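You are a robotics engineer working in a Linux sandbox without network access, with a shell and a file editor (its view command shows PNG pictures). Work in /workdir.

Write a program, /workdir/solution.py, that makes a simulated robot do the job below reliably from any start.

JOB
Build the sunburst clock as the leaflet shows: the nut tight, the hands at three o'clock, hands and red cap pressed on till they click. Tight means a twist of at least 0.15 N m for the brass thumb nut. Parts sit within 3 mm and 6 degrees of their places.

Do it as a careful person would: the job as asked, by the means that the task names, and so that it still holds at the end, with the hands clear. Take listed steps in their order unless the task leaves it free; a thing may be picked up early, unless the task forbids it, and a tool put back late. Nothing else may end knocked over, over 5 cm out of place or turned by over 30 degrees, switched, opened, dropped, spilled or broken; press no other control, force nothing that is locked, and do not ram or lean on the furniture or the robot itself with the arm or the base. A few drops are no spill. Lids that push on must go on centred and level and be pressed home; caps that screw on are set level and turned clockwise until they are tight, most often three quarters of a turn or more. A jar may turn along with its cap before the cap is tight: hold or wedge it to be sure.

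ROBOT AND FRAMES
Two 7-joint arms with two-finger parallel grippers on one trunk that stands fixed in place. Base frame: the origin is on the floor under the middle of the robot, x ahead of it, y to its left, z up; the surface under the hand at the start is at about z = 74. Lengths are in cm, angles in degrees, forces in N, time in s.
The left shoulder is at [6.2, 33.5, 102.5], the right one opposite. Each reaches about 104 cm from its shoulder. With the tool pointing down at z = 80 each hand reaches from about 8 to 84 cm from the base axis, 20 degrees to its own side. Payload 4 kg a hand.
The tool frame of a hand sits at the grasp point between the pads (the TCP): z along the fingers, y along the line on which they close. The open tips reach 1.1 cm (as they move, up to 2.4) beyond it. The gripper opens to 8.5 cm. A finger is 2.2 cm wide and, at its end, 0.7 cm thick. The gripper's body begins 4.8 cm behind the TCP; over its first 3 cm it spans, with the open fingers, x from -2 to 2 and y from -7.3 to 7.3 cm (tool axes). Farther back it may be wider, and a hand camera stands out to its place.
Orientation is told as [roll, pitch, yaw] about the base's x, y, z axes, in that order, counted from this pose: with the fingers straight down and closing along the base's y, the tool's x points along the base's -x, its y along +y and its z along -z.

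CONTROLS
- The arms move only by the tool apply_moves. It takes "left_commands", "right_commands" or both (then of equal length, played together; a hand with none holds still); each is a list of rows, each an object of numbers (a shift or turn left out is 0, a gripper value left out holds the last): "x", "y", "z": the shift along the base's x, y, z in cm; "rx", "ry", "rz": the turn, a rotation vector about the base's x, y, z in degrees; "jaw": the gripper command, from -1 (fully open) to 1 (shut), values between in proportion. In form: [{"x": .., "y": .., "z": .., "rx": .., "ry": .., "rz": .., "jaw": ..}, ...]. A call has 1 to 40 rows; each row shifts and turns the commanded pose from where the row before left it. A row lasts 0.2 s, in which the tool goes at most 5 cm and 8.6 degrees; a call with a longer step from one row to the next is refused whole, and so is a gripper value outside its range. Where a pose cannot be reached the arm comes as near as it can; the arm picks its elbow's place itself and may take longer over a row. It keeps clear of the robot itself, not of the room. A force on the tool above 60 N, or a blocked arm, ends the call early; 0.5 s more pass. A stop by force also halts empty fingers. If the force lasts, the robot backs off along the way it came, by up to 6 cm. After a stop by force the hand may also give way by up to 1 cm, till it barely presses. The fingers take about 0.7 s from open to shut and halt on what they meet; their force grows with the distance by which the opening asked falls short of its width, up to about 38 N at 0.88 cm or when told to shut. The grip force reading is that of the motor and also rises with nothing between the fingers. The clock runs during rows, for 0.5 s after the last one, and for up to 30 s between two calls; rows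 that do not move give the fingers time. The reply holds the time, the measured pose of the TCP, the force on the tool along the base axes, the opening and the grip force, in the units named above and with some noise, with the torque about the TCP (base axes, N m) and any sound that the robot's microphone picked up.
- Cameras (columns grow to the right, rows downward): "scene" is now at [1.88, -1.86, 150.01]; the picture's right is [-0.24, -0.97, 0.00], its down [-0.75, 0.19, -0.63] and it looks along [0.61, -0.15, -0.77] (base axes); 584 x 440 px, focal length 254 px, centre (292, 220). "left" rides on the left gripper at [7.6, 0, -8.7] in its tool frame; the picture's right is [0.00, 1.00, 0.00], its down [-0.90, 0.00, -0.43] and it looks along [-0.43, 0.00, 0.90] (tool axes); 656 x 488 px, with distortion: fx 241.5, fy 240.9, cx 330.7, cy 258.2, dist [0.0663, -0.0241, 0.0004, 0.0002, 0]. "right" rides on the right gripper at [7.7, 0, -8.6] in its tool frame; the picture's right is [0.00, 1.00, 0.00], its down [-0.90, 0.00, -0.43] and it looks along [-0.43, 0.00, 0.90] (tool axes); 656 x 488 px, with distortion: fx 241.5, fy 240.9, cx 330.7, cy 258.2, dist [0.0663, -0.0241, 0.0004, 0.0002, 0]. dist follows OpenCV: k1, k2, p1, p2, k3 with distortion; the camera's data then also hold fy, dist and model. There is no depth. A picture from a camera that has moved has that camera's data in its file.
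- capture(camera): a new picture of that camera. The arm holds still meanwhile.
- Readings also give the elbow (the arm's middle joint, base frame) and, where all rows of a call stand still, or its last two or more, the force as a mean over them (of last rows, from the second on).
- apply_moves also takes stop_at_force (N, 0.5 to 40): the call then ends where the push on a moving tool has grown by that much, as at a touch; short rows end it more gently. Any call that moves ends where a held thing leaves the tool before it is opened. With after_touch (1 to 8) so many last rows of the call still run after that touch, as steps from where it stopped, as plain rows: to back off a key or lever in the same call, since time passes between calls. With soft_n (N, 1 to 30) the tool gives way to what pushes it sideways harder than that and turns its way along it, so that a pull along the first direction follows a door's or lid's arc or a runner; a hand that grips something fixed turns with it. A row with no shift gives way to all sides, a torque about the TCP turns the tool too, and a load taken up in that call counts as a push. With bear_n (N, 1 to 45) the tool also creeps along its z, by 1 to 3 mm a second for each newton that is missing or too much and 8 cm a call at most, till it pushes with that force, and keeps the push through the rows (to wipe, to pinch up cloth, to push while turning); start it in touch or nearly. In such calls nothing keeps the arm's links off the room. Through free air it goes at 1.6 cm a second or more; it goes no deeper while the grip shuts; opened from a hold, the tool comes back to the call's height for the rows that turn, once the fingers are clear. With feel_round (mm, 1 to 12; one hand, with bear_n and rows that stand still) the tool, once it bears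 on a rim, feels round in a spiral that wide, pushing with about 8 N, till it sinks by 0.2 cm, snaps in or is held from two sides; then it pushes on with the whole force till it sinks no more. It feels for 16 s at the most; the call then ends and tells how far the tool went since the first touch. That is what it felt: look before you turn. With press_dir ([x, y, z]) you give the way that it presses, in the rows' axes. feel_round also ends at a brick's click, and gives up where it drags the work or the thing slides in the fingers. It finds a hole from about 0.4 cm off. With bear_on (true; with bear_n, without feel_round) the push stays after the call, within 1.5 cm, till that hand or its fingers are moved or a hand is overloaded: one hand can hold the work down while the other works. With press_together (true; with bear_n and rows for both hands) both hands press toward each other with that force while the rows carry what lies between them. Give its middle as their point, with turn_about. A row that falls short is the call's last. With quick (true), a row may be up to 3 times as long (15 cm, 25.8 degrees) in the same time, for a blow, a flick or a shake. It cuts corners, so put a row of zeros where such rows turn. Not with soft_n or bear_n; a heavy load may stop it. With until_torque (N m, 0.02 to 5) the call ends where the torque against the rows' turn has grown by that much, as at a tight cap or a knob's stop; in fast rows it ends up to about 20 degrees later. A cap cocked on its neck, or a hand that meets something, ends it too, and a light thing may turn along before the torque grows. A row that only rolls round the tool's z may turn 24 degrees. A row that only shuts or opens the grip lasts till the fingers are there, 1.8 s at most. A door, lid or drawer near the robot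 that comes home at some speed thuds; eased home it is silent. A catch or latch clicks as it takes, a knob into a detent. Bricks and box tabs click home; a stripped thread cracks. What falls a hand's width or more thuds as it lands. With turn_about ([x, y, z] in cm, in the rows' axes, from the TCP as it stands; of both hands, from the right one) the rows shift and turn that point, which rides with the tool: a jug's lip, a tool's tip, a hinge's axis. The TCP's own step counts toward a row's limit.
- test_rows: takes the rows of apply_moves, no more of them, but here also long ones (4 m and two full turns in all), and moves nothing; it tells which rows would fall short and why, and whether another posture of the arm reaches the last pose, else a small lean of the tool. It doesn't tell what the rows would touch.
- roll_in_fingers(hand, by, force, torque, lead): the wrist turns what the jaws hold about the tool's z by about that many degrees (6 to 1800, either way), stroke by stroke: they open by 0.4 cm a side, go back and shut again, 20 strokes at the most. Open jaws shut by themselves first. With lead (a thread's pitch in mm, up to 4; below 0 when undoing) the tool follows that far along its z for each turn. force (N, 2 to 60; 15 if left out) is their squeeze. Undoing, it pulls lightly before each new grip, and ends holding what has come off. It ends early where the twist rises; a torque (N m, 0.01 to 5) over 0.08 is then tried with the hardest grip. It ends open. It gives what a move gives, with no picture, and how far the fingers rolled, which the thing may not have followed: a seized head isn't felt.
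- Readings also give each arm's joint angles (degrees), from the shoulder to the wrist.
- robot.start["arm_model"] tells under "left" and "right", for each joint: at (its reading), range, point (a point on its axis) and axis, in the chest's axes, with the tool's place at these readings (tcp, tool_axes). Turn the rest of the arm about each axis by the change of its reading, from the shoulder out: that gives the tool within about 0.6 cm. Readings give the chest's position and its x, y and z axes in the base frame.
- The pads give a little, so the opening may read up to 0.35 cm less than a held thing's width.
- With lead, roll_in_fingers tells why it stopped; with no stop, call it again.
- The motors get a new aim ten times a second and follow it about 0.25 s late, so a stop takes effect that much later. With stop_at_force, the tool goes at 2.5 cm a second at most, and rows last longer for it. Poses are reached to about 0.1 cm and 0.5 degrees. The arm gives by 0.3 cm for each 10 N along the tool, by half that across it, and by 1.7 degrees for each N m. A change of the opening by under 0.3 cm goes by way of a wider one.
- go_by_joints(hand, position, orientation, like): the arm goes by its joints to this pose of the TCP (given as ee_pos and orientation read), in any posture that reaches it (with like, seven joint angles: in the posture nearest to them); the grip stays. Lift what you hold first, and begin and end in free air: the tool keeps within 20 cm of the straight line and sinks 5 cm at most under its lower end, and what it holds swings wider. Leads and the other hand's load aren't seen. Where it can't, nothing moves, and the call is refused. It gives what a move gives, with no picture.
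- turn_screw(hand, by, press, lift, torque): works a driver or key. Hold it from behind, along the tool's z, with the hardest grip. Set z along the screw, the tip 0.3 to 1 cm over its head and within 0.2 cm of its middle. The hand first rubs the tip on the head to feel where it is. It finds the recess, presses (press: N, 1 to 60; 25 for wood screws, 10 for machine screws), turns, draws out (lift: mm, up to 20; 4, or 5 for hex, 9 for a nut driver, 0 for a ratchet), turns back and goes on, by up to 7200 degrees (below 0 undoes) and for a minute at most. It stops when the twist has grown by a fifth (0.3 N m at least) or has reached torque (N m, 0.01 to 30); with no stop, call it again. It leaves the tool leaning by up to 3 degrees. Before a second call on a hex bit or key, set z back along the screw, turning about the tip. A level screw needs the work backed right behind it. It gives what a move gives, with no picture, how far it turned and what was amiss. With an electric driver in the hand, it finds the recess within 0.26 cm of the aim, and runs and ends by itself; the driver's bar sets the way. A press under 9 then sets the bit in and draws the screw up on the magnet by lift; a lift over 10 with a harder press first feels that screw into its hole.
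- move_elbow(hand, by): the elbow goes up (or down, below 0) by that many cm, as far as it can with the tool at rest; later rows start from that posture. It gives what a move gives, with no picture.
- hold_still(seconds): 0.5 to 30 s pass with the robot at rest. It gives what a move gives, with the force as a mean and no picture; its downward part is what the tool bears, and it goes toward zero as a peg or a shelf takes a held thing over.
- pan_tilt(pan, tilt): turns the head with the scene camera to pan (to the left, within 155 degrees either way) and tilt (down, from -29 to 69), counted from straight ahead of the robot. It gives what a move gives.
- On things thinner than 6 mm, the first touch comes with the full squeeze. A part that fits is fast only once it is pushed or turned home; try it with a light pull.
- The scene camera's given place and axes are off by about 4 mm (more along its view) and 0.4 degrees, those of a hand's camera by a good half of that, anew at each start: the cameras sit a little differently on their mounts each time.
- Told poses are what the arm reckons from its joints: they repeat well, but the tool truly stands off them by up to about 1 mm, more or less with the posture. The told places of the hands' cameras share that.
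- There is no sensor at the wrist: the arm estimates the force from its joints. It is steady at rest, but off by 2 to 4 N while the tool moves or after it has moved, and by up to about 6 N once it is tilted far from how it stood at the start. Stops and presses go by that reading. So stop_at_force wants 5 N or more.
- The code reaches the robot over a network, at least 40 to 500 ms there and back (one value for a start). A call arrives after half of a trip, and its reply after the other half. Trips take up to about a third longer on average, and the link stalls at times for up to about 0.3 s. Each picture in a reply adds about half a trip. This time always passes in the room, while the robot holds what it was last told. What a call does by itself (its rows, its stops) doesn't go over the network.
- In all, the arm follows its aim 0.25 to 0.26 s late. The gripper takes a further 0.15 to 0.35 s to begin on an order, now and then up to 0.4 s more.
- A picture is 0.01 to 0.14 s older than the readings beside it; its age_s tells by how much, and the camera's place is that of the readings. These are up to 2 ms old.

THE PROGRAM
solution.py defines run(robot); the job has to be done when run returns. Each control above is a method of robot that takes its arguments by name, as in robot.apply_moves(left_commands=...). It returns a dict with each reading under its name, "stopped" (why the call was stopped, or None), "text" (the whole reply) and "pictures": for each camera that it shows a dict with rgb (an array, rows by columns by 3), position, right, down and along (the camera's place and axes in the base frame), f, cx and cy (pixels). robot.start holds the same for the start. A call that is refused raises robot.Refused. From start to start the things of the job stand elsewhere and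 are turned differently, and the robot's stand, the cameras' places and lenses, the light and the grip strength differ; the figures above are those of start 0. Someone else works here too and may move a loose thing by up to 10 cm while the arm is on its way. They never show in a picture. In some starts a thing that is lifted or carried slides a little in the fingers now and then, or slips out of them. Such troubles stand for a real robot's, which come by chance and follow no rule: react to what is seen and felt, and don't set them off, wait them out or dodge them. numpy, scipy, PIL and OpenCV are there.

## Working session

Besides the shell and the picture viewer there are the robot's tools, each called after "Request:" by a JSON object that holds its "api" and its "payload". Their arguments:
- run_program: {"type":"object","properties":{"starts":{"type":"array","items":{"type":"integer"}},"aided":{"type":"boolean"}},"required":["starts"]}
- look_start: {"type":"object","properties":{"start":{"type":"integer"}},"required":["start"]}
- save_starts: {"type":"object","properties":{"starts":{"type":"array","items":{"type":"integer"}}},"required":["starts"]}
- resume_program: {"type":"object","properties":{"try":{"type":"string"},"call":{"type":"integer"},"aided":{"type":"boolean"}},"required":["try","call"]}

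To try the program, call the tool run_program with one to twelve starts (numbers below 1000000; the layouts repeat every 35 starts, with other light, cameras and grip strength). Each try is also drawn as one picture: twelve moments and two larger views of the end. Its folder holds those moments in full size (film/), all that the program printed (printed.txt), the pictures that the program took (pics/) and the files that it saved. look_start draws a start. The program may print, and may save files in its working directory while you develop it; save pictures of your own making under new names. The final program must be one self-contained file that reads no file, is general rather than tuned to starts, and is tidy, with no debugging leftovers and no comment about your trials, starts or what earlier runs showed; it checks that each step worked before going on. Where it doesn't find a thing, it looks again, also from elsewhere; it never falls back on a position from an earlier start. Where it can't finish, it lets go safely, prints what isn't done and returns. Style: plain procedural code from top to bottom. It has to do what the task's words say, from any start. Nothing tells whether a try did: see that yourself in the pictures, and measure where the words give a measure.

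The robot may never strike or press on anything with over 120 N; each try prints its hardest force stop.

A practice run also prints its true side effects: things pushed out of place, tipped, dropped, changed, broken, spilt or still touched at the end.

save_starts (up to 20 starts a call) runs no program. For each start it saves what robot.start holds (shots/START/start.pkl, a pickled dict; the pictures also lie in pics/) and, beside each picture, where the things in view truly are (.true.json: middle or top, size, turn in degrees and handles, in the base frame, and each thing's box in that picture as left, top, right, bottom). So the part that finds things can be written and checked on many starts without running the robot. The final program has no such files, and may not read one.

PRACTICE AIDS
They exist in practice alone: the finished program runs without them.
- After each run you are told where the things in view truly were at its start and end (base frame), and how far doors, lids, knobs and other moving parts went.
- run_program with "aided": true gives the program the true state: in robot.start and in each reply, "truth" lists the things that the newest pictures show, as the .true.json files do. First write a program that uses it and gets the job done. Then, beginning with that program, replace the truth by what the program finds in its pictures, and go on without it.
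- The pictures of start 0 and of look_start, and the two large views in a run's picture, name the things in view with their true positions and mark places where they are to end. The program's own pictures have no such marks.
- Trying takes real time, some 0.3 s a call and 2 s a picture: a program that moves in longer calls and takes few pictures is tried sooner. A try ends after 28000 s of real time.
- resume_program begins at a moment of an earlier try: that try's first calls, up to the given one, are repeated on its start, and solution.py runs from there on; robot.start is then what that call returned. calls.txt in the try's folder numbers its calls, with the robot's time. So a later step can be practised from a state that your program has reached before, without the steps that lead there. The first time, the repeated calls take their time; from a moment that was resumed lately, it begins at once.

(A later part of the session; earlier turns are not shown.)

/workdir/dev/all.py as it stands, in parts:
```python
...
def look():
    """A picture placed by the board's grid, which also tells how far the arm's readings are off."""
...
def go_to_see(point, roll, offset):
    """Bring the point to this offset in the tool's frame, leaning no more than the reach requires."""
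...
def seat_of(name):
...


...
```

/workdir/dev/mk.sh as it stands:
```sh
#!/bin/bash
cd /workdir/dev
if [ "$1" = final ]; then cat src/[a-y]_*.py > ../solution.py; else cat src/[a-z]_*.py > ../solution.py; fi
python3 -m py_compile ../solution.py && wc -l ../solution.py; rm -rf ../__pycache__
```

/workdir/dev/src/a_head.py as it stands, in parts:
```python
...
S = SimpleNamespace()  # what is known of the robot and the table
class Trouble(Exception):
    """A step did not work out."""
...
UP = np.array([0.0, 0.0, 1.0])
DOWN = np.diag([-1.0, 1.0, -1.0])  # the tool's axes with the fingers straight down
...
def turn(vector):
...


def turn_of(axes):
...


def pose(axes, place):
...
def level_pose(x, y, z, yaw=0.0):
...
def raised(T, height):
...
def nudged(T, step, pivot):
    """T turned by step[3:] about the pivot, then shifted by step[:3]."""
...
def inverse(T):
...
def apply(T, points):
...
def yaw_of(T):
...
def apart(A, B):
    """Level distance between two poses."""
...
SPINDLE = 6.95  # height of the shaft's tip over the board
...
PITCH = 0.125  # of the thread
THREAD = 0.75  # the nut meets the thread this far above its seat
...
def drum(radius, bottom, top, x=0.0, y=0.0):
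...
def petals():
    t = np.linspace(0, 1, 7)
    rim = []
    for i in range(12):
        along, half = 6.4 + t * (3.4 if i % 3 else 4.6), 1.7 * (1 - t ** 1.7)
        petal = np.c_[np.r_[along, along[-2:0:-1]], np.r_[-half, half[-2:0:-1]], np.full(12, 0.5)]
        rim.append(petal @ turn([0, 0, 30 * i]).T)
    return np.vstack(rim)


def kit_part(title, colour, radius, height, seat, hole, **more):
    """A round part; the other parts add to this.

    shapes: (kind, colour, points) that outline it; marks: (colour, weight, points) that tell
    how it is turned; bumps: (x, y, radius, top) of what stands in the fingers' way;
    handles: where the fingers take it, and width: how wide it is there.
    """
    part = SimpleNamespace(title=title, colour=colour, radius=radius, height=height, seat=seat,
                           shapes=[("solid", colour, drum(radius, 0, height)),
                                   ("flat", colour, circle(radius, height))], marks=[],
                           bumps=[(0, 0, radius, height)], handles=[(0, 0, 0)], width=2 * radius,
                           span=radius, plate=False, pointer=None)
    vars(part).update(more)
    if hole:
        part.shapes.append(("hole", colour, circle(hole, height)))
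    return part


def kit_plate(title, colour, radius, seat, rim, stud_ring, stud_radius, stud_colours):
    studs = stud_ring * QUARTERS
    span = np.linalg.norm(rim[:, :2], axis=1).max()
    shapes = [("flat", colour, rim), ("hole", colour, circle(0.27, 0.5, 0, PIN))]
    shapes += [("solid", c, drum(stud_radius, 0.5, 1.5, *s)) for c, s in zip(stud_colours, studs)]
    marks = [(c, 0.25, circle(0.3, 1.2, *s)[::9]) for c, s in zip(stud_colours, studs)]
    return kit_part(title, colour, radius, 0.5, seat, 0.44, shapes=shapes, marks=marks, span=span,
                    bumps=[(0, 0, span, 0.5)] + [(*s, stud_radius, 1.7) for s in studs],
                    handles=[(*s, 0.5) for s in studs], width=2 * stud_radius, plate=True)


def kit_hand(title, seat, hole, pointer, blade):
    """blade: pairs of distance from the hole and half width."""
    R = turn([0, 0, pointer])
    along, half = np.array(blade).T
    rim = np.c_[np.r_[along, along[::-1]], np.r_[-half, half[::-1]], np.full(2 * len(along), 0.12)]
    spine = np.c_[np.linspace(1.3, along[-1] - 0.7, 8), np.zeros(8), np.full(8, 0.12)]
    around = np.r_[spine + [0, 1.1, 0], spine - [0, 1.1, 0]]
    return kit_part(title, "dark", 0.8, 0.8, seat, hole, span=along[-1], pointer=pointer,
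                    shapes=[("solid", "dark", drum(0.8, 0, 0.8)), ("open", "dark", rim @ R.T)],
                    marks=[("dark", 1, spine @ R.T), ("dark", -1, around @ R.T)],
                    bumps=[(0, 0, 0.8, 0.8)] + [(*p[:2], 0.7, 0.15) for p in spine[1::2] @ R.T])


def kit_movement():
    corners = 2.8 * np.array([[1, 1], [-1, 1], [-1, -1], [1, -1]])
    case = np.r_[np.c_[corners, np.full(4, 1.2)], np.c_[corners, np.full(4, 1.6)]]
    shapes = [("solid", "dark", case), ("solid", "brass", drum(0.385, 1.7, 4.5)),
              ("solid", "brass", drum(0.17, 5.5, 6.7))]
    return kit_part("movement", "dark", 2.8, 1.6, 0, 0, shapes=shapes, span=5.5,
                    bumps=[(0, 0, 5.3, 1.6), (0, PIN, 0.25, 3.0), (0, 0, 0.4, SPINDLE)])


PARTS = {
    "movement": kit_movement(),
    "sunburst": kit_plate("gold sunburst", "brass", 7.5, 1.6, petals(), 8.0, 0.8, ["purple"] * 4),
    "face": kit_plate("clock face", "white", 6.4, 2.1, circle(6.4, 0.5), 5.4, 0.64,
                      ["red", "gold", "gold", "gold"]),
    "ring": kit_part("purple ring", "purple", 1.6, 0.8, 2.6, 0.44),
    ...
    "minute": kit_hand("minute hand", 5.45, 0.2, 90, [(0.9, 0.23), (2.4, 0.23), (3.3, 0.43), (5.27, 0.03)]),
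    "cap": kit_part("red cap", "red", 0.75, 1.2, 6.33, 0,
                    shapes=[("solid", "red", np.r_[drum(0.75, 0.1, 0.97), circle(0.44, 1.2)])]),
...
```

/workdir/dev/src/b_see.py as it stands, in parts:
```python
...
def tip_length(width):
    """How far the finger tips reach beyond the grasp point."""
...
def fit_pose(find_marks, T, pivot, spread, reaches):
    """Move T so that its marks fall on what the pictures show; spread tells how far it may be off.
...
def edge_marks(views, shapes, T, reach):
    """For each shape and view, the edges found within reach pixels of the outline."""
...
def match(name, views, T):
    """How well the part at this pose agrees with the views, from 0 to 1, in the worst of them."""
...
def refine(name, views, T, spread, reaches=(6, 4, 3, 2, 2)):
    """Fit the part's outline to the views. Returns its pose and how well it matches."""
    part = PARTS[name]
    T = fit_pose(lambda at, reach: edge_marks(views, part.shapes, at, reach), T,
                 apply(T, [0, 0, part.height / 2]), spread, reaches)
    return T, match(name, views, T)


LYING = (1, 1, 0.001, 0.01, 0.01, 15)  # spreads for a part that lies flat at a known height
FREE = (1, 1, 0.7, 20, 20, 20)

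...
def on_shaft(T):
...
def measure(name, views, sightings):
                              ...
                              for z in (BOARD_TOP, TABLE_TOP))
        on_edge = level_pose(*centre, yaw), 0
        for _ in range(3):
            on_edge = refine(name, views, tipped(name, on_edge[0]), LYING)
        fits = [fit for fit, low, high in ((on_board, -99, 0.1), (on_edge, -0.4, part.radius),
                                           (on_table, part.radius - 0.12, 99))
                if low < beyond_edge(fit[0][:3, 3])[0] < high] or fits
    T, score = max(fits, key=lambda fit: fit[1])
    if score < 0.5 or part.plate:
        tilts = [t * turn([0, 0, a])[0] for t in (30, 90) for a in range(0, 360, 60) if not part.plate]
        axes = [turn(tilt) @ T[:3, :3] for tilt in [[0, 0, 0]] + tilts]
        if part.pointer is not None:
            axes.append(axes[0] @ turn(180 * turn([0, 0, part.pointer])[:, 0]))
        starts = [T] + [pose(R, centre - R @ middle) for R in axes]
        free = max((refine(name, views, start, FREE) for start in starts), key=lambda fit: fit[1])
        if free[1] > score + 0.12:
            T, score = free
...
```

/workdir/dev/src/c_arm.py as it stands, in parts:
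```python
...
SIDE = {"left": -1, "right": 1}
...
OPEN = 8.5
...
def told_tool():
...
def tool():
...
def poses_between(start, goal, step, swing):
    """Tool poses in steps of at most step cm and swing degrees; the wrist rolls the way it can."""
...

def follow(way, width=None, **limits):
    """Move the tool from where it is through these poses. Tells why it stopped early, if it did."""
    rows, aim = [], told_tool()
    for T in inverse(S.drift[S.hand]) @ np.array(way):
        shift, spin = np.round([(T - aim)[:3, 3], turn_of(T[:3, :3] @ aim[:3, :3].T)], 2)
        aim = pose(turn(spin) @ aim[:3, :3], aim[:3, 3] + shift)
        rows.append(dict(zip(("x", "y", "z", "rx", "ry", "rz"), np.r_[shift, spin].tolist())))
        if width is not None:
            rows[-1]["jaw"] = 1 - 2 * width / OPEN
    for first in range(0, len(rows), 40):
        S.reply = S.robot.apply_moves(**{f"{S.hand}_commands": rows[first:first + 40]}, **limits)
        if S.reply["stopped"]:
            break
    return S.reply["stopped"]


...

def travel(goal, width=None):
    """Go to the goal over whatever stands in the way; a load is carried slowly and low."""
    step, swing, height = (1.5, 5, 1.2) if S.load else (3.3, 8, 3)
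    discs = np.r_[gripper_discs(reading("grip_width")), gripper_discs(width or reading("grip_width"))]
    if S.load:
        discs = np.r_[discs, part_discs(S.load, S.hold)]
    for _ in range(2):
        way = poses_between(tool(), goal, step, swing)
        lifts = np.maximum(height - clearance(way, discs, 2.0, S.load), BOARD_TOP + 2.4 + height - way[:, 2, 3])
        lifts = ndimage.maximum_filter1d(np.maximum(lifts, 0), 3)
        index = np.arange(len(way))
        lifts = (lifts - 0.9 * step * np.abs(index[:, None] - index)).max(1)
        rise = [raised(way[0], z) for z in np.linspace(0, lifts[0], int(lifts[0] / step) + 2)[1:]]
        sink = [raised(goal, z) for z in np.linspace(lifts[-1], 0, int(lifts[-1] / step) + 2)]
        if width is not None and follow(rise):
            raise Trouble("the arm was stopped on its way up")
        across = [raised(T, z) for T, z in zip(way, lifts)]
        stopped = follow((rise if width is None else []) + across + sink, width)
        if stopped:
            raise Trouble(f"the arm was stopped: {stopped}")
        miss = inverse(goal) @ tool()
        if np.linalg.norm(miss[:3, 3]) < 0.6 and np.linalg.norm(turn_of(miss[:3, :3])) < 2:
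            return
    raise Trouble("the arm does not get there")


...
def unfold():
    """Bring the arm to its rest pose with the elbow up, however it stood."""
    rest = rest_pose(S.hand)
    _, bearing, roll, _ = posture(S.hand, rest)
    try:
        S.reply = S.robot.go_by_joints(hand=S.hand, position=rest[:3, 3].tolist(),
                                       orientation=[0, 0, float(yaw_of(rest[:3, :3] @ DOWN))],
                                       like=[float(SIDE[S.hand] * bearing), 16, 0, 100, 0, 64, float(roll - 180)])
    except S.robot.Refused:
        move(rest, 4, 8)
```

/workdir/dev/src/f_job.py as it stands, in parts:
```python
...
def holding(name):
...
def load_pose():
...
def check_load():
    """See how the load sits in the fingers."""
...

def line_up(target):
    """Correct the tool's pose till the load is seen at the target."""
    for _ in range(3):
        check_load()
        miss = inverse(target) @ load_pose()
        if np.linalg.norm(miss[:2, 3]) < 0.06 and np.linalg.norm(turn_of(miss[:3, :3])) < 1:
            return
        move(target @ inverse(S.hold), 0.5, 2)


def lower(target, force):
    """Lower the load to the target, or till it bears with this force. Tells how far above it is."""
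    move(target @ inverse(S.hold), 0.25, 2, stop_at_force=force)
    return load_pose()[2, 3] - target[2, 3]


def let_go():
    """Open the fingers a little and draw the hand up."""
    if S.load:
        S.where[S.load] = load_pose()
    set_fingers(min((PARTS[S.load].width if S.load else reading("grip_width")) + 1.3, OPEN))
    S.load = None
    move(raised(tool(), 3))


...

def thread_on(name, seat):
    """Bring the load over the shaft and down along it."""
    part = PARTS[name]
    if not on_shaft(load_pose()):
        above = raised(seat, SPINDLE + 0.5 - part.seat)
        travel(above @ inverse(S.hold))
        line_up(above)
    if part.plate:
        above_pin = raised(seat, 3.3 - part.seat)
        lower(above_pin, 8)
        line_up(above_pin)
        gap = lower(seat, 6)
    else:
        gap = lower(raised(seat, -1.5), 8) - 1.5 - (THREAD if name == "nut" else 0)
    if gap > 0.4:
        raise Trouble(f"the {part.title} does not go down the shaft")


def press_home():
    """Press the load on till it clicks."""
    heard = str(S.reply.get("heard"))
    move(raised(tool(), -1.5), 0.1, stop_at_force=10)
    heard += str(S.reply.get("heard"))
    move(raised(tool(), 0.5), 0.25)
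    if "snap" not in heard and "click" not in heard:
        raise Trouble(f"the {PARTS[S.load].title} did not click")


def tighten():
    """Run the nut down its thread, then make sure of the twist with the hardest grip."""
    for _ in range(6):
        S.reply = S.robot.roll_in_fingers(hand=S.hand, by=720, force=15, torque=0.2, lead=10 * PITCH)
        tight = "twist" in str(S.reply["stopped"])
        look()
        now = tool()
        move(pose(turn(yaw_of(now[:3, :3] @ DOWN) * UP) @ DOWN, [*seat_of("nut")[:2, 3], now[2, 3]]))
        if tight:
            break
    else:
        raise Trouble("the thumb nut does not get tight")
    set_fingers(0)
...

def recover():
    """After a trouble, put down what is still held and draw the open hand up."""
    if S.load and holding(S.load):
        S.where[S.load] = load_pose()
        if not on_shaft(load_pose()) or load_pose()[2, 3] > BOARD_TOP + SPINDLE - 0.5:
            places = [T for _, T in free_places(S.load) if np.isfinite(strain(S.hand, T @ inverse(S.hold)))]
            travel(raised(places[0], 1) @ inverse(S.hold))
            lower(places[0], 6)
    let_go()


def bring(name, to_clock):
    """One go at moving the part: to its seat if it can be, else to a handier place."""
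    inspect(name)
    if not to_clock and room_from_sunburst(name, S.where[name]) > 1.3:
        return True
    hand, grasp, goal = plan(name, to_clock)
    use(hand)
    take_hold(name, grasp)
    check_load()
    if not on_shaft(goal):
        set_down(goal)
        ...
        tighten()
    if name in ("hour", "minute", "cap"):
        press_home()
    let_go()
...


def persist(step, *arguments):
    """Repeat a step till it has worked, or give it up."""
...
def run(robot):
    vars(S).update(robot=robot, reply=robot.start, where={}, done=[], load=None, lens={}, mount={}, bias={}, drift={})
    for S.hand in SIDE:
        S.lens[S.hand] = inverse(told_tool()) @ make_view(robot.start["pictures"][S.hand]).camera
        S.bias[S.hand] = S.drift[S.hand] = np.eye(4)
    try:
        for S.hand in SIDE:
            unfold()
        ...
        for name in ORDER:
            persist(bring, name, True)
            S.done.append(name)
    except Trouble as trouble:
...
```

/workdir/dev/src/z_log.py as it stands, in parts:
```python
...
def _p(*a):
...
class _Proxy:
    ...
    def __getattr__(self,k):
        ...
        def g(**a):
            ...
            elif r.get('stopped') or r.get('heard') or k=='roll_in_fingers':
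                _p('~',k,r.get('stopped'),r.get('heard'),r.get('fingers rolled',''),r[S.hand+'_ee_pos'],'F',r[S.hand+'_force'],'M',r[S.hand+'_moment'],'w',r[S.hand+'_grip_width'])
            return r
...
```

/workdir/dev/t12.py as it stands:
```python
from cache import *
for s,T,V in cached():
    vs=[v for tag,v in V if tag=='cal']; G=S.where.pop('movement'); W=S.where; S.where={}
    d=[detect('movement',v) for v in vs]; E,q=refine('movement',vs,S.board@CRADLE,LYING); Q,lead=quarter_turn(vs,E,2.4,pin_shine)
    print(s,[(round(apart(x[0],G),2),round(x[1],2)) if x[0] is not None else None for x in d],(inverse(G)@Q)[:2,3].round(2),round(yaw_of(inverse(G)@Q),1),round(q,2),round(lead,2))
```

```bash
cd /workdir/dev; python3 - <<'E'
def sub(f,a,b,n=1):
    s=open(f).read(); assert a in s,(f,a); open(f,'w').write(s.replace(a,b))
f='src/a_head.py'
sub(f,"along, half = 6.4 + t * (3.4 if i % 3 else 4.6), 1.7 * (1 - t ** 1.7)","along, half = 6.24 + t * (3.54 if i % 3 else 4.93), 1.44 * (1 - t ** 2.2)")
sub(f,'''drum(stud_radius, 0.5, 1.5, *s))''','''drum(0.945 * stud_radius, 0.5, 1.38, *s))''')
sub(f,"petals(), 8.0, 0.8,","petals(), 7.95, 0.8,")
sub(f,"span=radius, plate=False, pointer=None)","span=radius, plate=False, pointer=None, clicks=False)")
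sub(f,"span=along[-1], pointer=pointer,","span=along[-1], pointer=pointer, clicks=True,")
sub(f,"1.2, 6.33, 0,","1.2, 6.33, 0, clicks=True,")
sub(f,'''shapes=shapes, span=5.5,''','''shapes=shapes, span=5.5, marks=[("dark", 1, case)],''')
f='src/b_see.py'
sub(f,'''    T = fit_pose(lambda at, reach: edge_marks(views, part.shapes, at, reach), T,
                 apply(T, [0, 0, part.height / 2]), spread, reaches)
    return T, match(name, views, T)''','''    fitted = fit_pose(lambda at, reach: edge_marks(views, part.shapes, at, reach), T,
                      apply(T, [0, 0, part.height / 2]), spread, reaches)
    if not part.marks:
        fitted = fitted @ level_pose(0, 0, 0, -yaw_of(inverse(T) @ fitted))
    return fitted, match(name, views, fitted)''')
sub('src/a_head.py',''' span=5.5, marks=[("dark", 1, case)],''',''' span=5.5, marks=[("dark", 1, 0.85 * case)],''')
sub(f,'''    if score < 0.5 or part.plate:''','''    if on_shaft(T) and not part.plate:
        T, score = refine(name, views, level_pose(*centre[:2], centre[2] - middle[2], yaw_of(T)), SLIDING)
    elif score < 0.5 or part.plate:''')
sub(f,'''FREE = (''','''SLIDING = (0.2, 0.2, 0.7, 0.01, 0.01, 15)  # for one that sits level on the shaft at some height
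FREE = (''')
f='src/c_arm.py'
s=open(f).read(); a=s.index('def follow('); b=s.index('def travel(')
s=s[:a]+'''def aimed():
    return S.drift[S.hand] @ S.aim[S.hand]


def note(reply, anew=False):
    """Keep a reply, and keep track of the pose that the arm is holding to."""
    S.reply, S.heard = reply, S.heard + str(reply.get("heard") or "")
    told = told_tool()
    step = np.r_[(told - S.aim[S.hand])[:3, 3], turn_of(told[:3, :3] @ S.aim[S.hand][:3, :3].T)]
    anew = anew or reply["stopped"] or np.linalg.norm(step[:3]) > 0.5 or np.linalg.norm(step[3:]) > 2
    S.aim[S.hand] = told if anew else nudged(S.aim[S.hand], 0.25 * step, told[:3, 3])
    return reply["stopped"]


def send(rows, **options):
    return note(S.robot.apply_moves(**{f"{S.hand}_commands": rows}, **options))


def follow(way, width=None, **limits):
    """Move the tool through these poses. Tells why it stopped early, if it did."""
    way = list(inverse(S.drift[S.hand]) @ np.array(way))
    while way:
        rows, aim = [], S.aim[S.hand]
        for T in way[:38]:
            shift, spin = np.round([(T - aim)[:3, 3], turn_of(T[:3, :3] @ aim[:3, :3].T)], 2)
            aim = pose(turn(spin) @ aim[:3, :3], aim[:3, 3] + shift)
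            rows.append(dict(zip(("x", "y", "z", "rx", "ry", "rz"), np.r_[shift, spin].tolist())))
        if width is not None:
            rows[0]["jaw"] = 1 - 2 * width / OPEN
        S.aim[S.hand], way = aim, way[38:]
        stopped = send(rows + [{}, {}], **limits)
        if stopped or apart(S.aim[S.hand], aim) > 0.5:
            return stopped


def move(goal, step=1.0, swing=4.0, **limits):
    return follow(poses_between(aimed(), goal, step, swing)[1:], **limits)


def set_fingers(width):
    send([{"jaw": 1 - 2 * width / OPEN}])


'''+s[b:]
s=s.replace("way = poses_between(tool(), goal, step, swing)\n        lifts","way = poses_between(aimed(), goal, step, swing)\n        lifts")
s=s.replace('''        S.reply = S.robot.go_by_joints(hand=S.hand, position=rest[:3, 3].tolist(),
                                       orientation=[0, 0, float(yaw_of(rest[:3, :3] @ DOWN))],
                                       like=[float(SIDE[S.hand] * bearing), 16, 0, 100, 0, 64, float(roll - 180)])''','''        note(S.robot.go_by_joints(hand=S.hand, position=rest[:3, 3].tolist(),
                                  orientation=[0, 0, float(yaw_of(rest[:3, :3] @ DOWN))],
                                  like=[float(SIDE[S.hand] * bearing), 16, 0, 100, 0, 64, float(roll - 180)]), True)''')
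open(f,'w').write(s)
f='src/f_job.py'
s=open(f).read()
a=s.index('def line_up('); b=s.index('def lower(')
s=s[:a]+'''def line_up(target):
    """Correct the tool's pose till the load is seen to sit as it did at the last look."""
    for _ in range(3):
        check_load()
        miss = inverse(target) @ aimed() @ S.hold
        move(target @ inverse(S.hold), 0.5, 2)
        if np.linalg.norm(miss[:2, 3]) < 0.15 and np.linalg.norm(turn_of(miss[:3, :3])) < 1.5:
            return


'''+s[b:]
a=s.index('def thread_on('); b=s.index('def recover(')
s=s[:a]+'''def thread_on(name, seat):
    """Bring the load over the shaft and down along it."""
    part = PARTS[name]
    if not on_shaft(load_pose()):
        above = raised(seat, SPINDLE + 0.5 - part.seat)
        travel(above @ inverse(S.hold))
        line_up(above)
    if part.marks:
        nearly = raised(seat, 3.3 - part.seat if part.plate else 0.7)
        if lower(nearly, 8) < 0.3:
            line_up(nearly)
    end = raised(seat, THREAD * (name == "nut"))
    lower(raised(end, 0 if part.plate else -1.2), 8)
    if not part.plate and load_pose()[2, 3] > end[2, 3] + 0.35:
        send([{}] * 3, bear_n=4, feel_round=4)
        lower(raised(end, -1.2), 8)
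    if load_pose()[2, 3] > end[2, 3] + 0.45:
        raise Trouble(f"the {part.title} does not go down the shaft")


def press_home():
    """Press the load on till it has clicked."""
    move(raised(aimed(), -1.8), 0.1, stop_at_force=16)
    if "snap" not in S.heard and "click" not in S.heard:
        raise Trouble(f"the {PARTS[S.load].title} did not click")


def tighten():
    """Run the nut down its thread, then make sure of the twist with the hardest grip."""
    grip_height = seat_of("nut")[:3, 3] + (0.4 + tip_length(PARTS["nut"].width)) * UP
    S.where["nut"], S.load, tight = seat_of("nut"), None, False
    set_fingers(PARTS["nut"].width + 1.2)
    for _ in range(7):
        move(pose(turn(yaw_of(aimed()[:3, :3] @ DOWN) * UP) @ DOWN, grip_height))
        if tight:
            break
        stopped = note(S.robot.roll_in_fingers(hand=S.hand, by=720, force=15, torque=0.2, lead=10 * PITCH), True)
        tight = "twist" in str(stopped)
        if stopped and not tight:
            raise Trouble(f"the thumb nut could not be turned: {stopped}")
    else:
        raise Trouble("the thumb nut does not get tight")
    set_fingers(0)
    if not holding("nut") or not move(aimed() @ level_pose(0, 0, 0, 20), swing=1.5, until_torque=0.25):
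        raise Trouble("the thumb nut still turns")


def is_seated(name):
    """Look whether the part sits in its place on the clock."""
    part, seat, views = PARTS[name], seat_of(name), []
    for roll in (225, 135):
        go_to_see(seat[:3, 3], roll, [0.9 + 0.2 * part.span, 0, 8.4 + 0.4 * part.span])
        views.append(look())
    S.where[name], score = refine(name, views, seat, FREE if part.plate else SLIDING)
    miss = inverse(seat) @ S.where[name]
    return score > 0.3 and np.linalg.norm(miss[:3, 3]) < 0.28 and np.linalg.norm(turn_of(miss[:3, :3])) < 5


'''+s[b:]
s=s.replace('''    if name in ("hour", "minute", "cap"):
''','''    if PARTS[name].clicks:
''')
s=s.replace("    move(raised(tool(), 3))","    move(raised(aimed(), 3))")
s=s.replace("load=None, lens={},","load=None, heard=\"\", aim={}, lens={},")
s=s.replace("        S.bias[S.hand] = S.drift[S.hand] = np.eye(4)\n","        S.bias[S.hand] = S.drift[S.hand] = np.eye(4)\n        S.aim[S.hand] = told_tool()\n")
s=s.replace("            persist(bring, name, True)\n","            S.heard = \"\"\n            persist(bring, name, True)\n")
open(f,'w').write(s)
sub('src/z_log.py',"_p('~',k,r.get('stopped'),","_p('~',k[:5],str(r.get('stopped')).split(';')[0].replace('the force on the tool changed by as much as was asked','force').replace('stopped in ',''),")
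E
python3 t12.py | sed 's/np.float64//g' | head -4; ./mk.sh
```

```text
1 [((0.09), (0.62)), ((0.04), (0.69)), ((0.05), (0.73))] [0.   0.01] -0.0 0.62 0.55
2 [((0.06), (0.78)), ((0.03), (0.77)), ((0.09), (0.73))] [-0. -0.] -0.0 0.67 0.67
26 [((0.1), (0.68)), ((0.04), (0.73)), ((0.05), (0.75))] [-0.01  0.  ] -0.0 0.66 0.66
4 [((0.05), (0.72)), ((0.05), (0.7)), ((0.07), (0.64))] [-0.01  0.  ] 0.0 0.65 0.72
1256 ../solution.py
```

Request:
{"api": "run_program", "payload": {"starts": [1,2,3,4,5,6], "aided": true}}

```text
start 1: the program ran to its end; ended at 677 s after 269 calls; force stops 0; side effects: none; picture: runs/016_start1/film.png
truly, at the start (base frame, cm): gold sunburst middle [67.8, 73.0, 75.7], turned 69.0 degrees; marble clock face middle [71.5, 35.8, 75.7], turned -88.0 degrees; purple spacer ring middle [50.2, 10.8, 75.2], turned -103.0 degrees; brass thumb nut middle [62.7, 10.7, 75.2], turned 51.0 degrees; short hour hand middle [53.9, 30.9, 75.2], turned -161.0 degrees; long minute hand middle [59.5, 21.5, 75.2], turned 122.0 degrees; red shaft cap middle [58.3, 7.2, 74.9], turned -17.0 degrees; blue project board middle [65.5, 50.0, 75.0], turned -90.0 degrees; clock movement middle [67.5, 50.0, 78.3], turned -90.0 degrees
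truly, at the end (base frame, cm): gold sunburst middle [67.5, 50.1, 77.3], turned -92.0 degrees; marble clock face middle [67.5, 50.1, 77.8], turned -92.0 degrees; purple spacer ring middle [67.5, 50.0, 77.8], turned -106.0 degrees; brass thumb nut middle [67.5, 50.0, 78.7], turned 45.0 degrees; short hour hand middle [67.5, 48.6, 79.8], turned -90.0 degrees; long minute hand middle [69.7, 50.0, 80.7], turned -90.0 degrees; red shaft cap middle [67.5, 50.0, 81.7], turned -17.0 degrees; blue project board middle [65.5, 50.0, 75.0], turned -90.0 degrees
done ['sunburst', 'face', 'ring', 'nut', 'hour', 'minute', 'cap'] t 677 cpu 18 calls 269
132   253   TROUBLE the thumb nut is no longer where it was

start 2: the program ran to its end; ended at 1058 s after 422 calls; force stops 0; side effects: none; picture: runs/016_start2/film.png
truly, at the start (base frame, cm): gold sunburst middle [95.0, 10.4, 75.7], turned 4.0 degrees; marble clock face middle [68.1, -27.9, 75.7], turned -139.0 degrees; purple spacer ring middle [62.6, -16.1, 75.2], turned 119.0 degrees; brass thumb nut middle [44.3, -46.1, 75.2], turned 112.0 degrees; short hour hand middle [53.9, -18.4, 75.2], turned -64.0 degrees; long minute hand middle [44.7, -19.4, 75.2], turned -26.0 degrees; red shaft cap middle [35.3, -28.9, 75.4], turned -57.0 degrees; clock movement middle [72.5, -15.9, 78.3], turned -135.0 degrees; blue project board middle [71.1, -14.5, 75.0], turned -135.0 degrees
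truly, at the end (base frame, cm): gold sunburst middle [72.5, -15.9, 77.3], turned -138.0 degrees; marble clock face middle [72.5, -15.9, 77.8], turned -138.0 degrees; short hour hand middle [53.9, -18.4, 75.2], turned -64.0 degrees; long minute hand middle [44.7, -19.4, 75.2], turned -26.0 degrees
Not done: thumb nut, hour hand, minute hand, red cap; the thumb nut still turns.
done ['sunburst', 'face', 'ring'] t 1058 cpu 29 calls 422
109   227   TROUBLE the arm was stopped: stopped in row 13 (right hand): the held thing left the tool; the commanded pose is now the measured one
149   298   TROUBLE the clock face is no longer where it was
230   628     TROUBLE the thumb nut still turns
251   675     TROUBLE the thumb nut still turns
272   722     TROUBLE the thumb nut still turns
293   770     TROUBLE the thumb nut still turns
314   815     TROUBLE the thumb nut still turns
335   863     TROUBLE the thumb nut still turns

start 3: the program ran to its end; ended at 775 s after 262 calls; force stops 0; side effects: none; picture: runs/016_start3/film.png
truly, at the start (base frame, cm): gold sunburst middle [62.8, 61.2, 75.7], turned 9.0 degrees; marble clock face middle [65.8, 20.7, 75.7], turned 29.0 degrees; purple spacer ring middle [75.7, 6.8, 75.2], turned 37.0 degrees; brass thumb nut middle [64.4, 8.3, 75.2], turned 150.0 degrees; short hour hand middle [45.9, 21.5, 75.2], turned 98.0 degrees; long minute hand middle [48.8, 14.6, 75.2], turned -4.0 degrees; red shaft cap middle [57.9, 2.7, 75.4], turned -172.0 degrees; clock movement middle [62.5, 40.0, 78.3], turned -90.0 degrees; blue project board middle [60.5, 40.0, 75.0], turned -90.0 degrees
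truly, at the end (base frame, cm): gold sunburst middle [62.5, 40.0, 77.3], turned -92.0 degrees; marble clock face middle [62.5, 40.0, 77.8], turned -92.0 degrees; purple spacer ring middle [62.5, 40.0, 77.8], turned 34.0 degrees; brass thumb nut middle [62.5, 40.0, 78.7], turned 132.0 degrees; short hour hand middle [62.5, 38.6, 79.8], turned -90.0 degrees; long minute hand middle [64.8, 40.0, 80.7], turned -90.0 degrees; red shaft cap middle [62.5, 40.0, 81.7], turned -179.0 degrees; blue project board middle [60.5, 40.0, 75.0], turned -90.0 degrees
done ['sunburst', 'face', 'ring', 'nut', 'hour', 'minute', 'cap'] t 775 cpu 20 calls 262
234   708   TROUBLE the arm was stopped: stopped in row 8 (left hand): the held thing left the tool; the commanded pose is now the measured one

start 4: the program ran to its end; ended at 997 s after 376 calls; force stops 0; side effects: none; picture: runs/016_start4/film.png
truly, at the start (base frame, cm): gold sunburst middle [97.2, 10.2, 75.7], turned 84.0 degrees; marble clock face middle [59.6, -29.5, 75.7], turned -120.0 degrees; purple spacer ring middle [45.7, -46.1, 75.2], turned 178.0 degrees; brass thumb nut middle [43.1, -38.3, 75.2], turned 44.0 degrees; short hour hand middle [51.7, -11.6, 75.2], turned 177.0 degrees; long minute hand middle [45.9, -25.6, 75.2], turned -69.0 degrees; red shaft cap middle [37.5, -27.9, 75.4], turned -7.0 degrees; blue project board middle [71.1, -14.5, 75.0], turned -135.0 degrees; clock movement middle [72.5, -15.9, 78.3], turned -135.0 degrees
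truly, at the end (base frame, cm): gold sunburst middle [72.5, -15.8, 77.3], turned -137.0 degrees; marble clock face middle [72.5, -15.8, 77.8], turned -137.0 degrees
done ['sunburst', 'face', 'ring', 'nut', 'hour', 'minute', 'cap'] t 997 cpu 27 calls 376
 86   204   TROUBLE the arm was stopped: stopped in row 14 (right hand): the held thing left the tool; the commanded pose is now the measured one
101   234   TROUBLE the arm was stopped: stopped in row 15 (right hand): the held thing left the tool; the commanded pose is now the measured one
112   255   TROUBLE the gold sunburst is no longer where it was
158   352   TROUBLE the clock face does not go down the shaft
225   490   TROUBLE the arm was stopped: stopped in row 15 (right hand): the held thing left the tool; the commanded pose is now the measured one
293   803     is_seated -> False [ 71.52 -16.82  79.81] yaw -141.1 tilt 0.0 | true [71.9, -17.2, 79.8] -115.0 0 err [-0.38  0.38  0.01] q 0.26

start 5: the program ran to its end; ended at 640 s after 243 calls; force stops 0; side effects: none; picture: runs/016_start5/film.png
truly, at the start (base frame, cm): gold sunburst middle [62.9, 68.2, 75.7], turned -71.0 degrees; marble clock face middle [75.1, 1.0, 75.7], turned 0.0 degrees; purple spacer ring middle [55.1, 3.4, 75.2], turned 65.0 degrees; brass thumb nut middle [65.0, -1.7, 75.2], turned -166.0 degrees; short hour hand middle [50.8, 25.7, 75.2], turned 89.0 degrees; long minute hand middle [49.6, 16.6, 75.2], turned 1.0 degrees; red shaft cap middle [60.5, 9.1, 75.4], turned -14.0 degrees; blue project board middle [65.5, 40.0, 75.0], turned -90.0 degrees; clock movement middle [67.5, 40.0, 78.3], turned -90.0 degrees
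truly, at the end (base frame, cm): gold sunburst middle [67.5, 40.0, 77.3], turned -94.0 degrees; marble clock face middle [67.5, 40.0, 77.8], turned -93.0 degrees; purple spacer ring middle [67.5, 40.0, 77.8], turned 31.0 degrees; brass thumb nut middle [67.5, 40.0, 78.7], turned -179.0 degrees; short hour hand middle [67.6, 38.6, 79.8], turned -89.0 degrees; long minute hand middle [69.8, 40.0, 80.7], turned -90.0 degrees; red shaft cap middle [67.5, 40.0, 81.7], turned -14.0 degrees; blue project board middle [65.5, 40.0, 75.0], turned -90.0 degrees
done ['sunburst', 'face', 'ring', 'nut', 'hour', 'minute', 'cap'] t 640 cpu 20 calls 243
 71   142   TROUBLE the arm was stopped: stopped in row 18 (left hand): the held thing left the tool; the commanded pose is now the measured one

start 6: the program ran to its end; ended at 443 s after 215 calls; force stops 0; side effects: none; picture: runs/016_start6/film.png
truly, at the start (base frame, cm): gold sunburst middle [82.7, 2.4, 75.7], turned 55.0 degrees; marble clock face middle [57.6, -34.2, 75.7], turned -152.0 degrees; purple spacer ring middle [58.6, -50.8, 75.1], turned 61.0 degrees; brass thumb nut middle [40.3, -40.5, 75.2], turned 85.0 degrees; short hour hand middle [55.6, -19.7, 75.2], turned -162.0 degrees; long minute hand middle [47.7, -20.6, 75.2], turned -40.0 degrees; red shaft cap middle [42.8, -26.5, 75.4], turned 78.0 degrees; blue project board middle [71.1, -14.5, 75.0], turned -135.0 degrees; clock movement middle [72.5, -15.9, 78.3], turned -135.0 degrees
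truly, at the end (base frame, cm): gold sunburst middle [72.5, -16.0, 77.3], turned -135.0 degrees; marble clock face middle [72.6, -15.9, 77.8], turned -134.0 degrees; purple spacer ring middle [58.6, -50.8, 75.1], turned 61.0 degrees; brass thumb nut middle [40.3, -40.5, 75.2], turned 85.0 degrees; short hour hand middle [55.6, -19.7, 75.2], turned -162.0 degrees; long minute hand middle [47.7, -20.6, 75.2], turned -40.0 degrees; red shaft cap middle [42.8, -26.5, 75.4], turned 78.0 degrees
Not done: purple ring, thumb nut, hour hand, minute hand, red cap; the arm does not get there.
done ['sunburst', 'face'] t 443 cpu 18 calls 215
104   233   TROUBLE the arm does not get there
116   254   TROUBLE the arm does not get there
128   276   TROUBLE the arm does not get there
140   298   TROUBLE the arm does not get there
152   322   TROUBLE the arm does not get there
164   344   TROUBLE the arm does not get there
176   367   TROUBLE the arm does not get there
188   390   TROUBLE the arm does not get there
```

```bash
cd /workdir; cat > dev/lg.sh <<'E'
#!/bin/bash
# lg.sh run from to [grep -v pattern]
awk -v a=$2 -v b=$3 '$1>=a && $1<=b' /workdir/runs/$1/log.txt | sed -E 's/ +/ /g; s/\[ /[/g; s/ \]/]/g; s/ d \[[^]]*\]//; s/ drift \[[^]]*\]//; s/the commanded pose.*//; s/ -> / /; s/ \((left|right) hand\)//; s/ None//g; s/ yaw / y/; s/ tilt / t/' | cut -d' ' -f1- | cut -c1-200
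E
chmod +x dev/lg.sh; dev/lg.sh 016_start4 60 376 | grep -v "plan\|take_hold\|lower gap"
```

```text
 61 144 measure [97.26 10.17 75.65] y84.1 t0.0 | true [97.2, 10.2, 75.7] 84.0 0 err [0.06 -0.03 -0.05] q 0.71
 67 158 check_load [97.2 10.13 75.56] y84.0 t0.1 | true [97.2, 10.2, 75.7] 84.0 0 err [-0. -0.07 -0.14] q 0.73 h [-0.86 0.02 2.87]
 67 158 set_down
 69 163 check_load [85.29 -0.43 76.59] y114.3 t0.4 | true [85.2, -0.4, 76.7] 114.0 0 err [0.09 -0.03 -0.11] q 0.74 h [-0.87 0.03 2.88]
 72 169 bring sunburst True
 79 188 measure [85.38 -0.28 75.65] y114.4 t0.0 | true [85.3, -0.3, 75.7] 114.0 0 err [0.08 0.02 -0.05] q 0.75
 85 200 check_load [85.25 -0.31 75.55] y114.4 t0.1 | true [85.3, -0.3, 75.7] 114.0 0 err [-0.05 -0.01 -0.15] q 0.77 h [-0.9 0.09 2.87]
 86 200 ~ apply row 14: the held thing left the tool [77.71, -9.01, 82.5] F [-0.4, 1.0, 0.9] M [-0.01, 0.12, -0.05] w 0.0
 86 204 TROUBLE the arm was stopped: stopped in row 14: the held thing left the tool; 
 86 204 recover
 88 208 bring sunburst True
 94 220 measure [83.69 -1.16 75.65] y132.4 t0.0 | true [83.6, -1.2, 75.7] 132.0 0 err [0.09 0.04 -0.05] q 0.76
100 230 check_load [83.54 -1.2 75.61] y132.3 t0.1 | true [83.6, -1.1, 75.7] 132.0 0 err [-0.06 -0.1 -0.09] q 0.70 h [-0.81 0.09 2.81]
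101 230 ~ apply row 15: the held thing left the tool [77.8, -12.75, 87.23] F [0.1, 0.6, 0.0] M [-0.11, 0.03, 0.08] w 0.0
101 234 TROUBLE the arm was stopped: stopped in row 15: the held thing left the tool; 
101 234 recover
103 238 bring sunburst True
109 250 measure [80.75 -3.62 75.65] y156.1 t0.0 | true [80.6, -3.6, 75.7] 156.0 0 err [0.15 -0.02 -0.05] q 0.76
112 255 TROUBLE the gold sunburst is no longer where it was
112 255 recover
114 259 bring sunburst True
120 272 measure [85.96 -5.52 75.65] y155.6 t0.0 | true [85.9, -5.5, 75.7] 156.0 0 err [0.06 -0.02 -0.05] q 0.76
126 282 check_load [85.86 -5.61 75.56] y155.6 t0.3 | true [85.8, -5.5, 75.7] 156.0 0 err [0.06 -0.11 -0.14] q 0.67 h [-0.74 0.08 2.76]
128 289 check_load [72.61 -15.99 83.1] y-135.1 t0.2 | true [72.5, -15.9, 83.2] -135.0 0 err [0.11 -0.09 -0.1] q 0.63 h [-0.74 0.08 2.76]
131 295 check_load [72.57 -15.99 78.89] y-135.1 t0.3 | true [72.5, -15.8, 79.0] -135.0 0 err [0.07 -0.19 -0.11] q 0.64 h [-0.74 0.07 2.75]
141 314 is_seated True [72.54 -15.81 77.21] y-134.7 t0.1 | true [72.4, -15.8, 77.3] -135.0 0 err [0.14 -0.01 -0.09] q 0.77
141 314 bring face True
147 326 measure [57.1 -31.27 75.65] y-120.1 t0.0 | true [57.0, -31.3, 75.7] -120.0 0 err [0.1 0.03 -0.05] q 0.88
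153 338 check_load [57.07 -31.4 75.7] y-119.8 t0.2 | true [57.0, -31.3, 75.7] -120.0 0 err [0.07 -0.1 0.] q 0.74 h [-0.15 0.08 2.53]
155 344 check_load [72.5 -15.89 83.09] y-134.8 t0.2 | true [72.5, -15.7, 83.1] -135.0 0 err [-0. -0.19 -0.01] q 0.74 h [-0.15 0.09 2.53]
157 346 ~ apply row 17: force [68.7, -19.66, 81.83] F [0.1, 0.3, 0.4] M [-0.18, 0.14, 0.0] w 1.28
158 350 ~ apply row 9: force [68.72, -19.66, 80.43] F [-1.1, -1.2, 0.4] M [0.07, -0.03, 0.12] w 1.28
158 352 TROUBLE the clock face does not go down the shaft
158 352 recover
160 356 bring face True
166 367 measure [72.55 -15.8 77.75] y-134.5 t0.0 | true [72.4, -15.8, 77.8] -134.0 0 err [0.15 -0. -0.05] q 0.82
172 378 check_load [72.47 -15.99 77.8] y-134.2 t0.2 | true [72.5, -15.8, 77.8] -134.0 0 err [-0.03 -0.19 0.] q 0.73 h [-0.19 0.08 2.5]
174 381 check_load [72.54 -15.87 78.95] y-134.8 t0.3 | true [72.5, -15.7, 78.9] -135.0 0 err [0.04 -0.17 0.05] q 0.72 h [-0.19 0.08 2.5]
184 399 is_seated True [72.65 -15.82 77.85] y-134.9 t0.1 | true [72.5, -15.8, 77.8] -135.0 0 err [0.15 -0.02 0.05] q 0.83
184 399 bring ring True
190 412 measure [45.78 -46.09 75.2] y-135.0 t0.0 | true [45.7, -46.1, 75.2] 178.0 0 err [0.08 0.01 -0.] q 0.84
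196 421 check_load [45.72 -46.07 75.22] y-135.0 t0.1 | true [45.7, -46.1, 75.2] 179.0 0 err [0.02 0.03 0.02] q 0.73 h [-0.08 0.08 2.53]
198 429 check_load [72.42 -15.76 82.67] y-135.0 t0.1 | true [72.5, -15.8, 82.7] 179.0 0 err [-0.08 0.04 -0.03] q 0.76 h [-0.08 0.07 2.55]
200 431 check_load [72.52 -15.9 82.68] y-135.0 t0.1 | true [72.7, -15.9, 82.8] 179.0 0 err [-0.18 0. -0.12] q 0.76 h [-0.09 0.07 2.56]
202 433 ~ apply row 16: force [72.67, -15.98, 81.84] F [-0.5, 0.5, 0.7] M [-0.04, -0.08, 0.13] w 3.08
203 437 ~ apply row 3: it sank and bears again, or is held from two sides [72.52, -16.08, 79.95] F [0.5, 0.6, 2.0] M [-0.12, 0.14, 0.01] w 3.08
204 443 ~ apply row 4: force [72.56, -16.06, 79.96] F [0.0, 0.0, 0.5] M [-0.05, 0.04, 0.08] w 3.08
212 461 is_seated True [72.64 -16.02 77.82] y-134.9 t0.0 | true [72.5, -16.0, 77.8] 179.0 0 err [0.14 -0.02 0.02] q 0.83
212 461 bring nut True
218 474 measure [43.26 -38.32 75.25] y-135.0 t0.0 | true [43.1, -38.3, 75.2] 44.0 0 err [0.16 -0.02 0.05] q 0.66
224 486 check_load [43.17 -38.46 75.24] y-135.0 t0.0 | true [43.1, -38.3, 75.3] 44.0 0 err [0.07 -0.16 -0.06] q 0.63 h [-0.12 0.08 2.58]
225 486 ~ apply row 15: the held thing left the tool [55.66, -28.61, 80.6] F [0.2, 0.7, -0.9] M [-0.08, -0.06, -0.04] w 0.0
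225 490 TROUBLE the arm was stopped: stopped in row 15: the held thing left the tool; 
225 490 recover
227 493 bring nut True
233 504 measure [50.54 -32.69 75.25] y-135.0 t0.0 | true [50.4, -32.7, 75.2] 32.0 0 err [0.14 0.01 0.05] q 0.64
239 516 check_load [50.47 -32.87 75.26] y-135.0 t0.0 | true [50.4, -32.7, 75.3] 32.0 0 err [0.07 -0.17 -0.04] q 0.63 h [-0.14 0.08 2.59]
241 522 check_load [72.58 -15.83 82.74] y-135.0 t0.0 | true [72.5, -15.7, 82.7] 32.0 0 err [0.08 -0.13 0.04] q 0.79 h [-0.14 0.09 2.59]
243 524 ~ apply row 17: force [72.6, -15.9, 81.57] F [0.0, -0.2, 1.1] M [-0.16, 0.16, 0.07] w 2.32
243 528 tighten
246 531 ~ roll_ 720.0 [72.47, -15.98, 80.8] F [0.7, 0.9, 0.0] M [-0.06, 0.09, 0.05] w 3.48
248 582 ~ roll_ 720.0 [72.44, -16.02, 80.91] F [1.3, 1.4, 0.4] M [-0.22, 0.11, -0.02] w 3.52
250 641 ~ roll_ 720.0 [72.49, -16.0, 80.77] F [0.1, 0.2, -0.4] M [-0.05, -0.05, -0.06] w 3.52
252 701 ~ roll_ the twist at the wrist rose to the torque asked for 2.0 [72.5, -16.0, 81.01] F [1.8, 1.3, -0.2] M [-0.22, 0.18, -0.05] w 3.52
255 725 ~ apply row 4: the torque grew by the amount asked [72.57, -15.97, 80.96] F [0.7, 1.2, -0.4] M [-0.22, 0.06, 0.0] w 2.32
263 741 is_seated True [72.56 -15.99 78.8] y-134.9 t0.0 | true [72.5, -15.9, 78.7] 16.0 0 err [0.06 -0.09 0.1] q 0.62
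263 741 bring hour True
269 754 measure [51.82 -11.58 75.2] y177.0 t0.0 | true [51.7, -11.6, 75.2] 177.0 0 err [0.12 0.02 0.] q 0.74
275 764 check_load [51.66 -11.6 75.21] y175.8 t0.0 | true [51.7, -11.5, 75.2] 177.0 0 err [-0.04 -0.1 0.01] q 0.51 h [-0.2 0.07 2.58]
277 770 check_load [71.6 -16.95 82.67] y-132.2 t0.1 | true [72.0, -17.0, 82.7] -112.0 3 err [-0.4 0.05 -0.03] q 0.35 h [-0.26 0.08 2.58]
279 772 check_load [71.57 -16.89 82.7] y-135.2 t0.2 | true [72.0, -17.0, 82.7] -115.0 3 err [-0.43 0.11 -0.] q 0.35 h [-0.26 0.08 2.58]
281 774 ~ apply row 6: force [72.74, -15.7, 84.22] F [0.9, 1.4, 0.7] M [-0.33, 0.14, 0.01] w 1.56
282 776 ~ apply row 4: force [72.79, -15.68, 84.21] F [0.9, 1.3, 0.2] M [-0.28, 0.1, 0.01] w 1.56
283 778 ~ apply row 3: it sank and bears again, or is held from two sides snap [72.61, -15.89, 81.85] F [1.3, 1.0, 0.9] M [-0.21, 0.05, 0.09] w 1.56
284 784 ~ apply row 4: force [72.61, -15.91, 81.86] F [0.8, 1.8, 0.5] M [-0.27, 0.06, 0.1] w 1.56
284 786 press_home
285 786 ~ apply row 13: force [72.61, -15.91, 81.86] F [-0.3, 0.1, 0.6] M [-0.17, -0.01, 0.03] w 1.56
293 803 is_seated False [71.52 -16.82 79.81] y-141.1 t0.0 | true [71.9, -17.2, 79.8] -115.0 0 err [-0.38 0.38 0.01] q 0.26
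293 803 bring hour True
299 816 measure [72.04 -17.18 79.82] y-114.5 t0.0 | true [71.9, -17.2, 79.8] -115.0 0 err [0.14 0.02 0.02] q 0.61
305 828 check_load [72.03 -17.28 79.83] y-115.2 t0.0 | true [72.0, -17.2, 79.8] -115.0 0 err [0.03 -0.08 0.03] q 0.49 h [-0.09 0.09 2.55]
306 828 ~ apply pop [72.61, -15.86, 82.62] F [1.0, -1.5, -0.9] M [0.01, 0.23, -0.01] w 1.6
307 832 check_load [71.63 -16.96 80.48] y-134.9 t0.3 | true [71.6, -16.9, 80.4] -135.0 0 err [0.03 -0.06 0.08] q 0.50 h [-0.09 0.09 2.54]
309 834 ~ apply row 6: force snap [72.59, -15.87, 82.01] F [0.3, -1.6, 1.9] M [-0.2, 0.11, 0.15] w 1.6
309 836 press_home
310 836 ~ apply row 14: force [72.57, -15.87, 82.0] F [0.7, 0.9, 1.2] M [-0.27, 0.2, 0.0] w 1.6
318 853 is_seated True [71.61 -16.86 79.82] y-134.6 t0.0 | true [71.5, -16.9, 79.8] -135.0 0 err [0.11 0.04 0.02] q 0.63
318 853 bring minute True
324 865 measure [46. -25.56 75.2] y-69.1 t0.0 | true [45.9, -25.6, 75.2] -69.0 0 err [0.1 0.04 0.] q 0.79
330 876 check_load [45.9 -25.73 75.19] y-69.0 t0.0 | true [45.9, -25.6, 75.2] -69.0 0 err [0. -0.13 -0.01] q 0.69 h [-0.15 0.07 2.62]
332 883 check_load [74.09 -17.3 82.67] y-133.0 t0.2 | true [73.8, -17.7, 82.7] -147.0 2 err [0.29 0.4 -0.03] q 0.29 h [-0.25 0.09 2.61]
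334 885 check_load [74.23 -17.51 82.63] y-133.7 t0.2 | true [73.9, -17.9, 82.7] -149.0 2 err [0.33 0.39 -0.07] q 0.27 h [-0.25 0.1 2.61]
336 887 ~ apply row 8: force [72.84, -16.06, 84.2] F [0.2, 0.9, 1.4] M [-0.15, -0.03, 0.01] w 1.56
337 889 ~ apply row 5: force [72.92, -16.07, 84.23] F [0.5, 0.1, 0.3] M [-0.08, 0.05, 0.02] w 1.56
338 891 ~ apply row 3: it sank and bears again, or is held from two sides snap [72.54, -15.93, 82.79] F [1.5, 0.2, 1.2] M [-0.25, 0.12, 0.1] w 1.56
339 898 ~ apply row 4: force [72.57, -15.98, 82.81] F [0.9, 1.5, 1.0] M [-0.34, 0.07, 0.01] w 1.56
339 900 press_home
340 900 ~ apply row 13: force [72.57, -15.97, 82.81] F [0.4, 1.3, 1.2] M [-0.25, 0.04, 0.03] w 1.56
348 920 is_seated True [74.1 -17.56 80.73] y-137.3 t0.0 | true [73.6, -17.8, 80.7] -151.0 0 err [0.5 0.24 0.03] q 0.31
348 920 bring cap True
354 932 measure [37.68 -27.92 75.4] y-135.0 t0.0 | true [37.6, -27.9, 75.4] -7.0 0 err [0.08 -0.02 -0.] q 0.68
360 943 check_load [37.65 -28.11 75.36] y-135.0 t0.0 | true [37.6, -28.0, 75.4] -6.0 0 err [0.05 -0.11 -0.04] q 0.90 h [-0.18 0.12 2.64]
362 951 check_load [72.61 -15.82 82.88] y-135.0 t0.0 | true [72.5, -15.6, 82.9] -6.0 0 err [0.11 -0.22 -0.02] q 0.84 h [-0.19 0.13 2.64]
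364 953 ~ apply row 7: force [72.68, -15.66, 84.33] F [0.7, 0.3, 1.1] M [-0.1, 0.0, 0.03] w 1.48
366 972 ~ apply row 4: force snap [72.7, -15.71, 83.82] F [0.5, 1.0, -0.7] M [-0.34, 0.29, -0.02] w 1.48
366 974 press_home
367 974 ~ apply row 15: force [72.7, -15.71, 83.81] F [1.1, -0.2, 0.0] M [-0.27, 0.16, -0.03] w 1.48
375 992 is_seated True [72.58 -15.88 81.65] y-134.9 t0.0 | true [72.5, -15.9, 81.7] -5.0 0 err [0.08 0.02 -0.05] q 0.92
```

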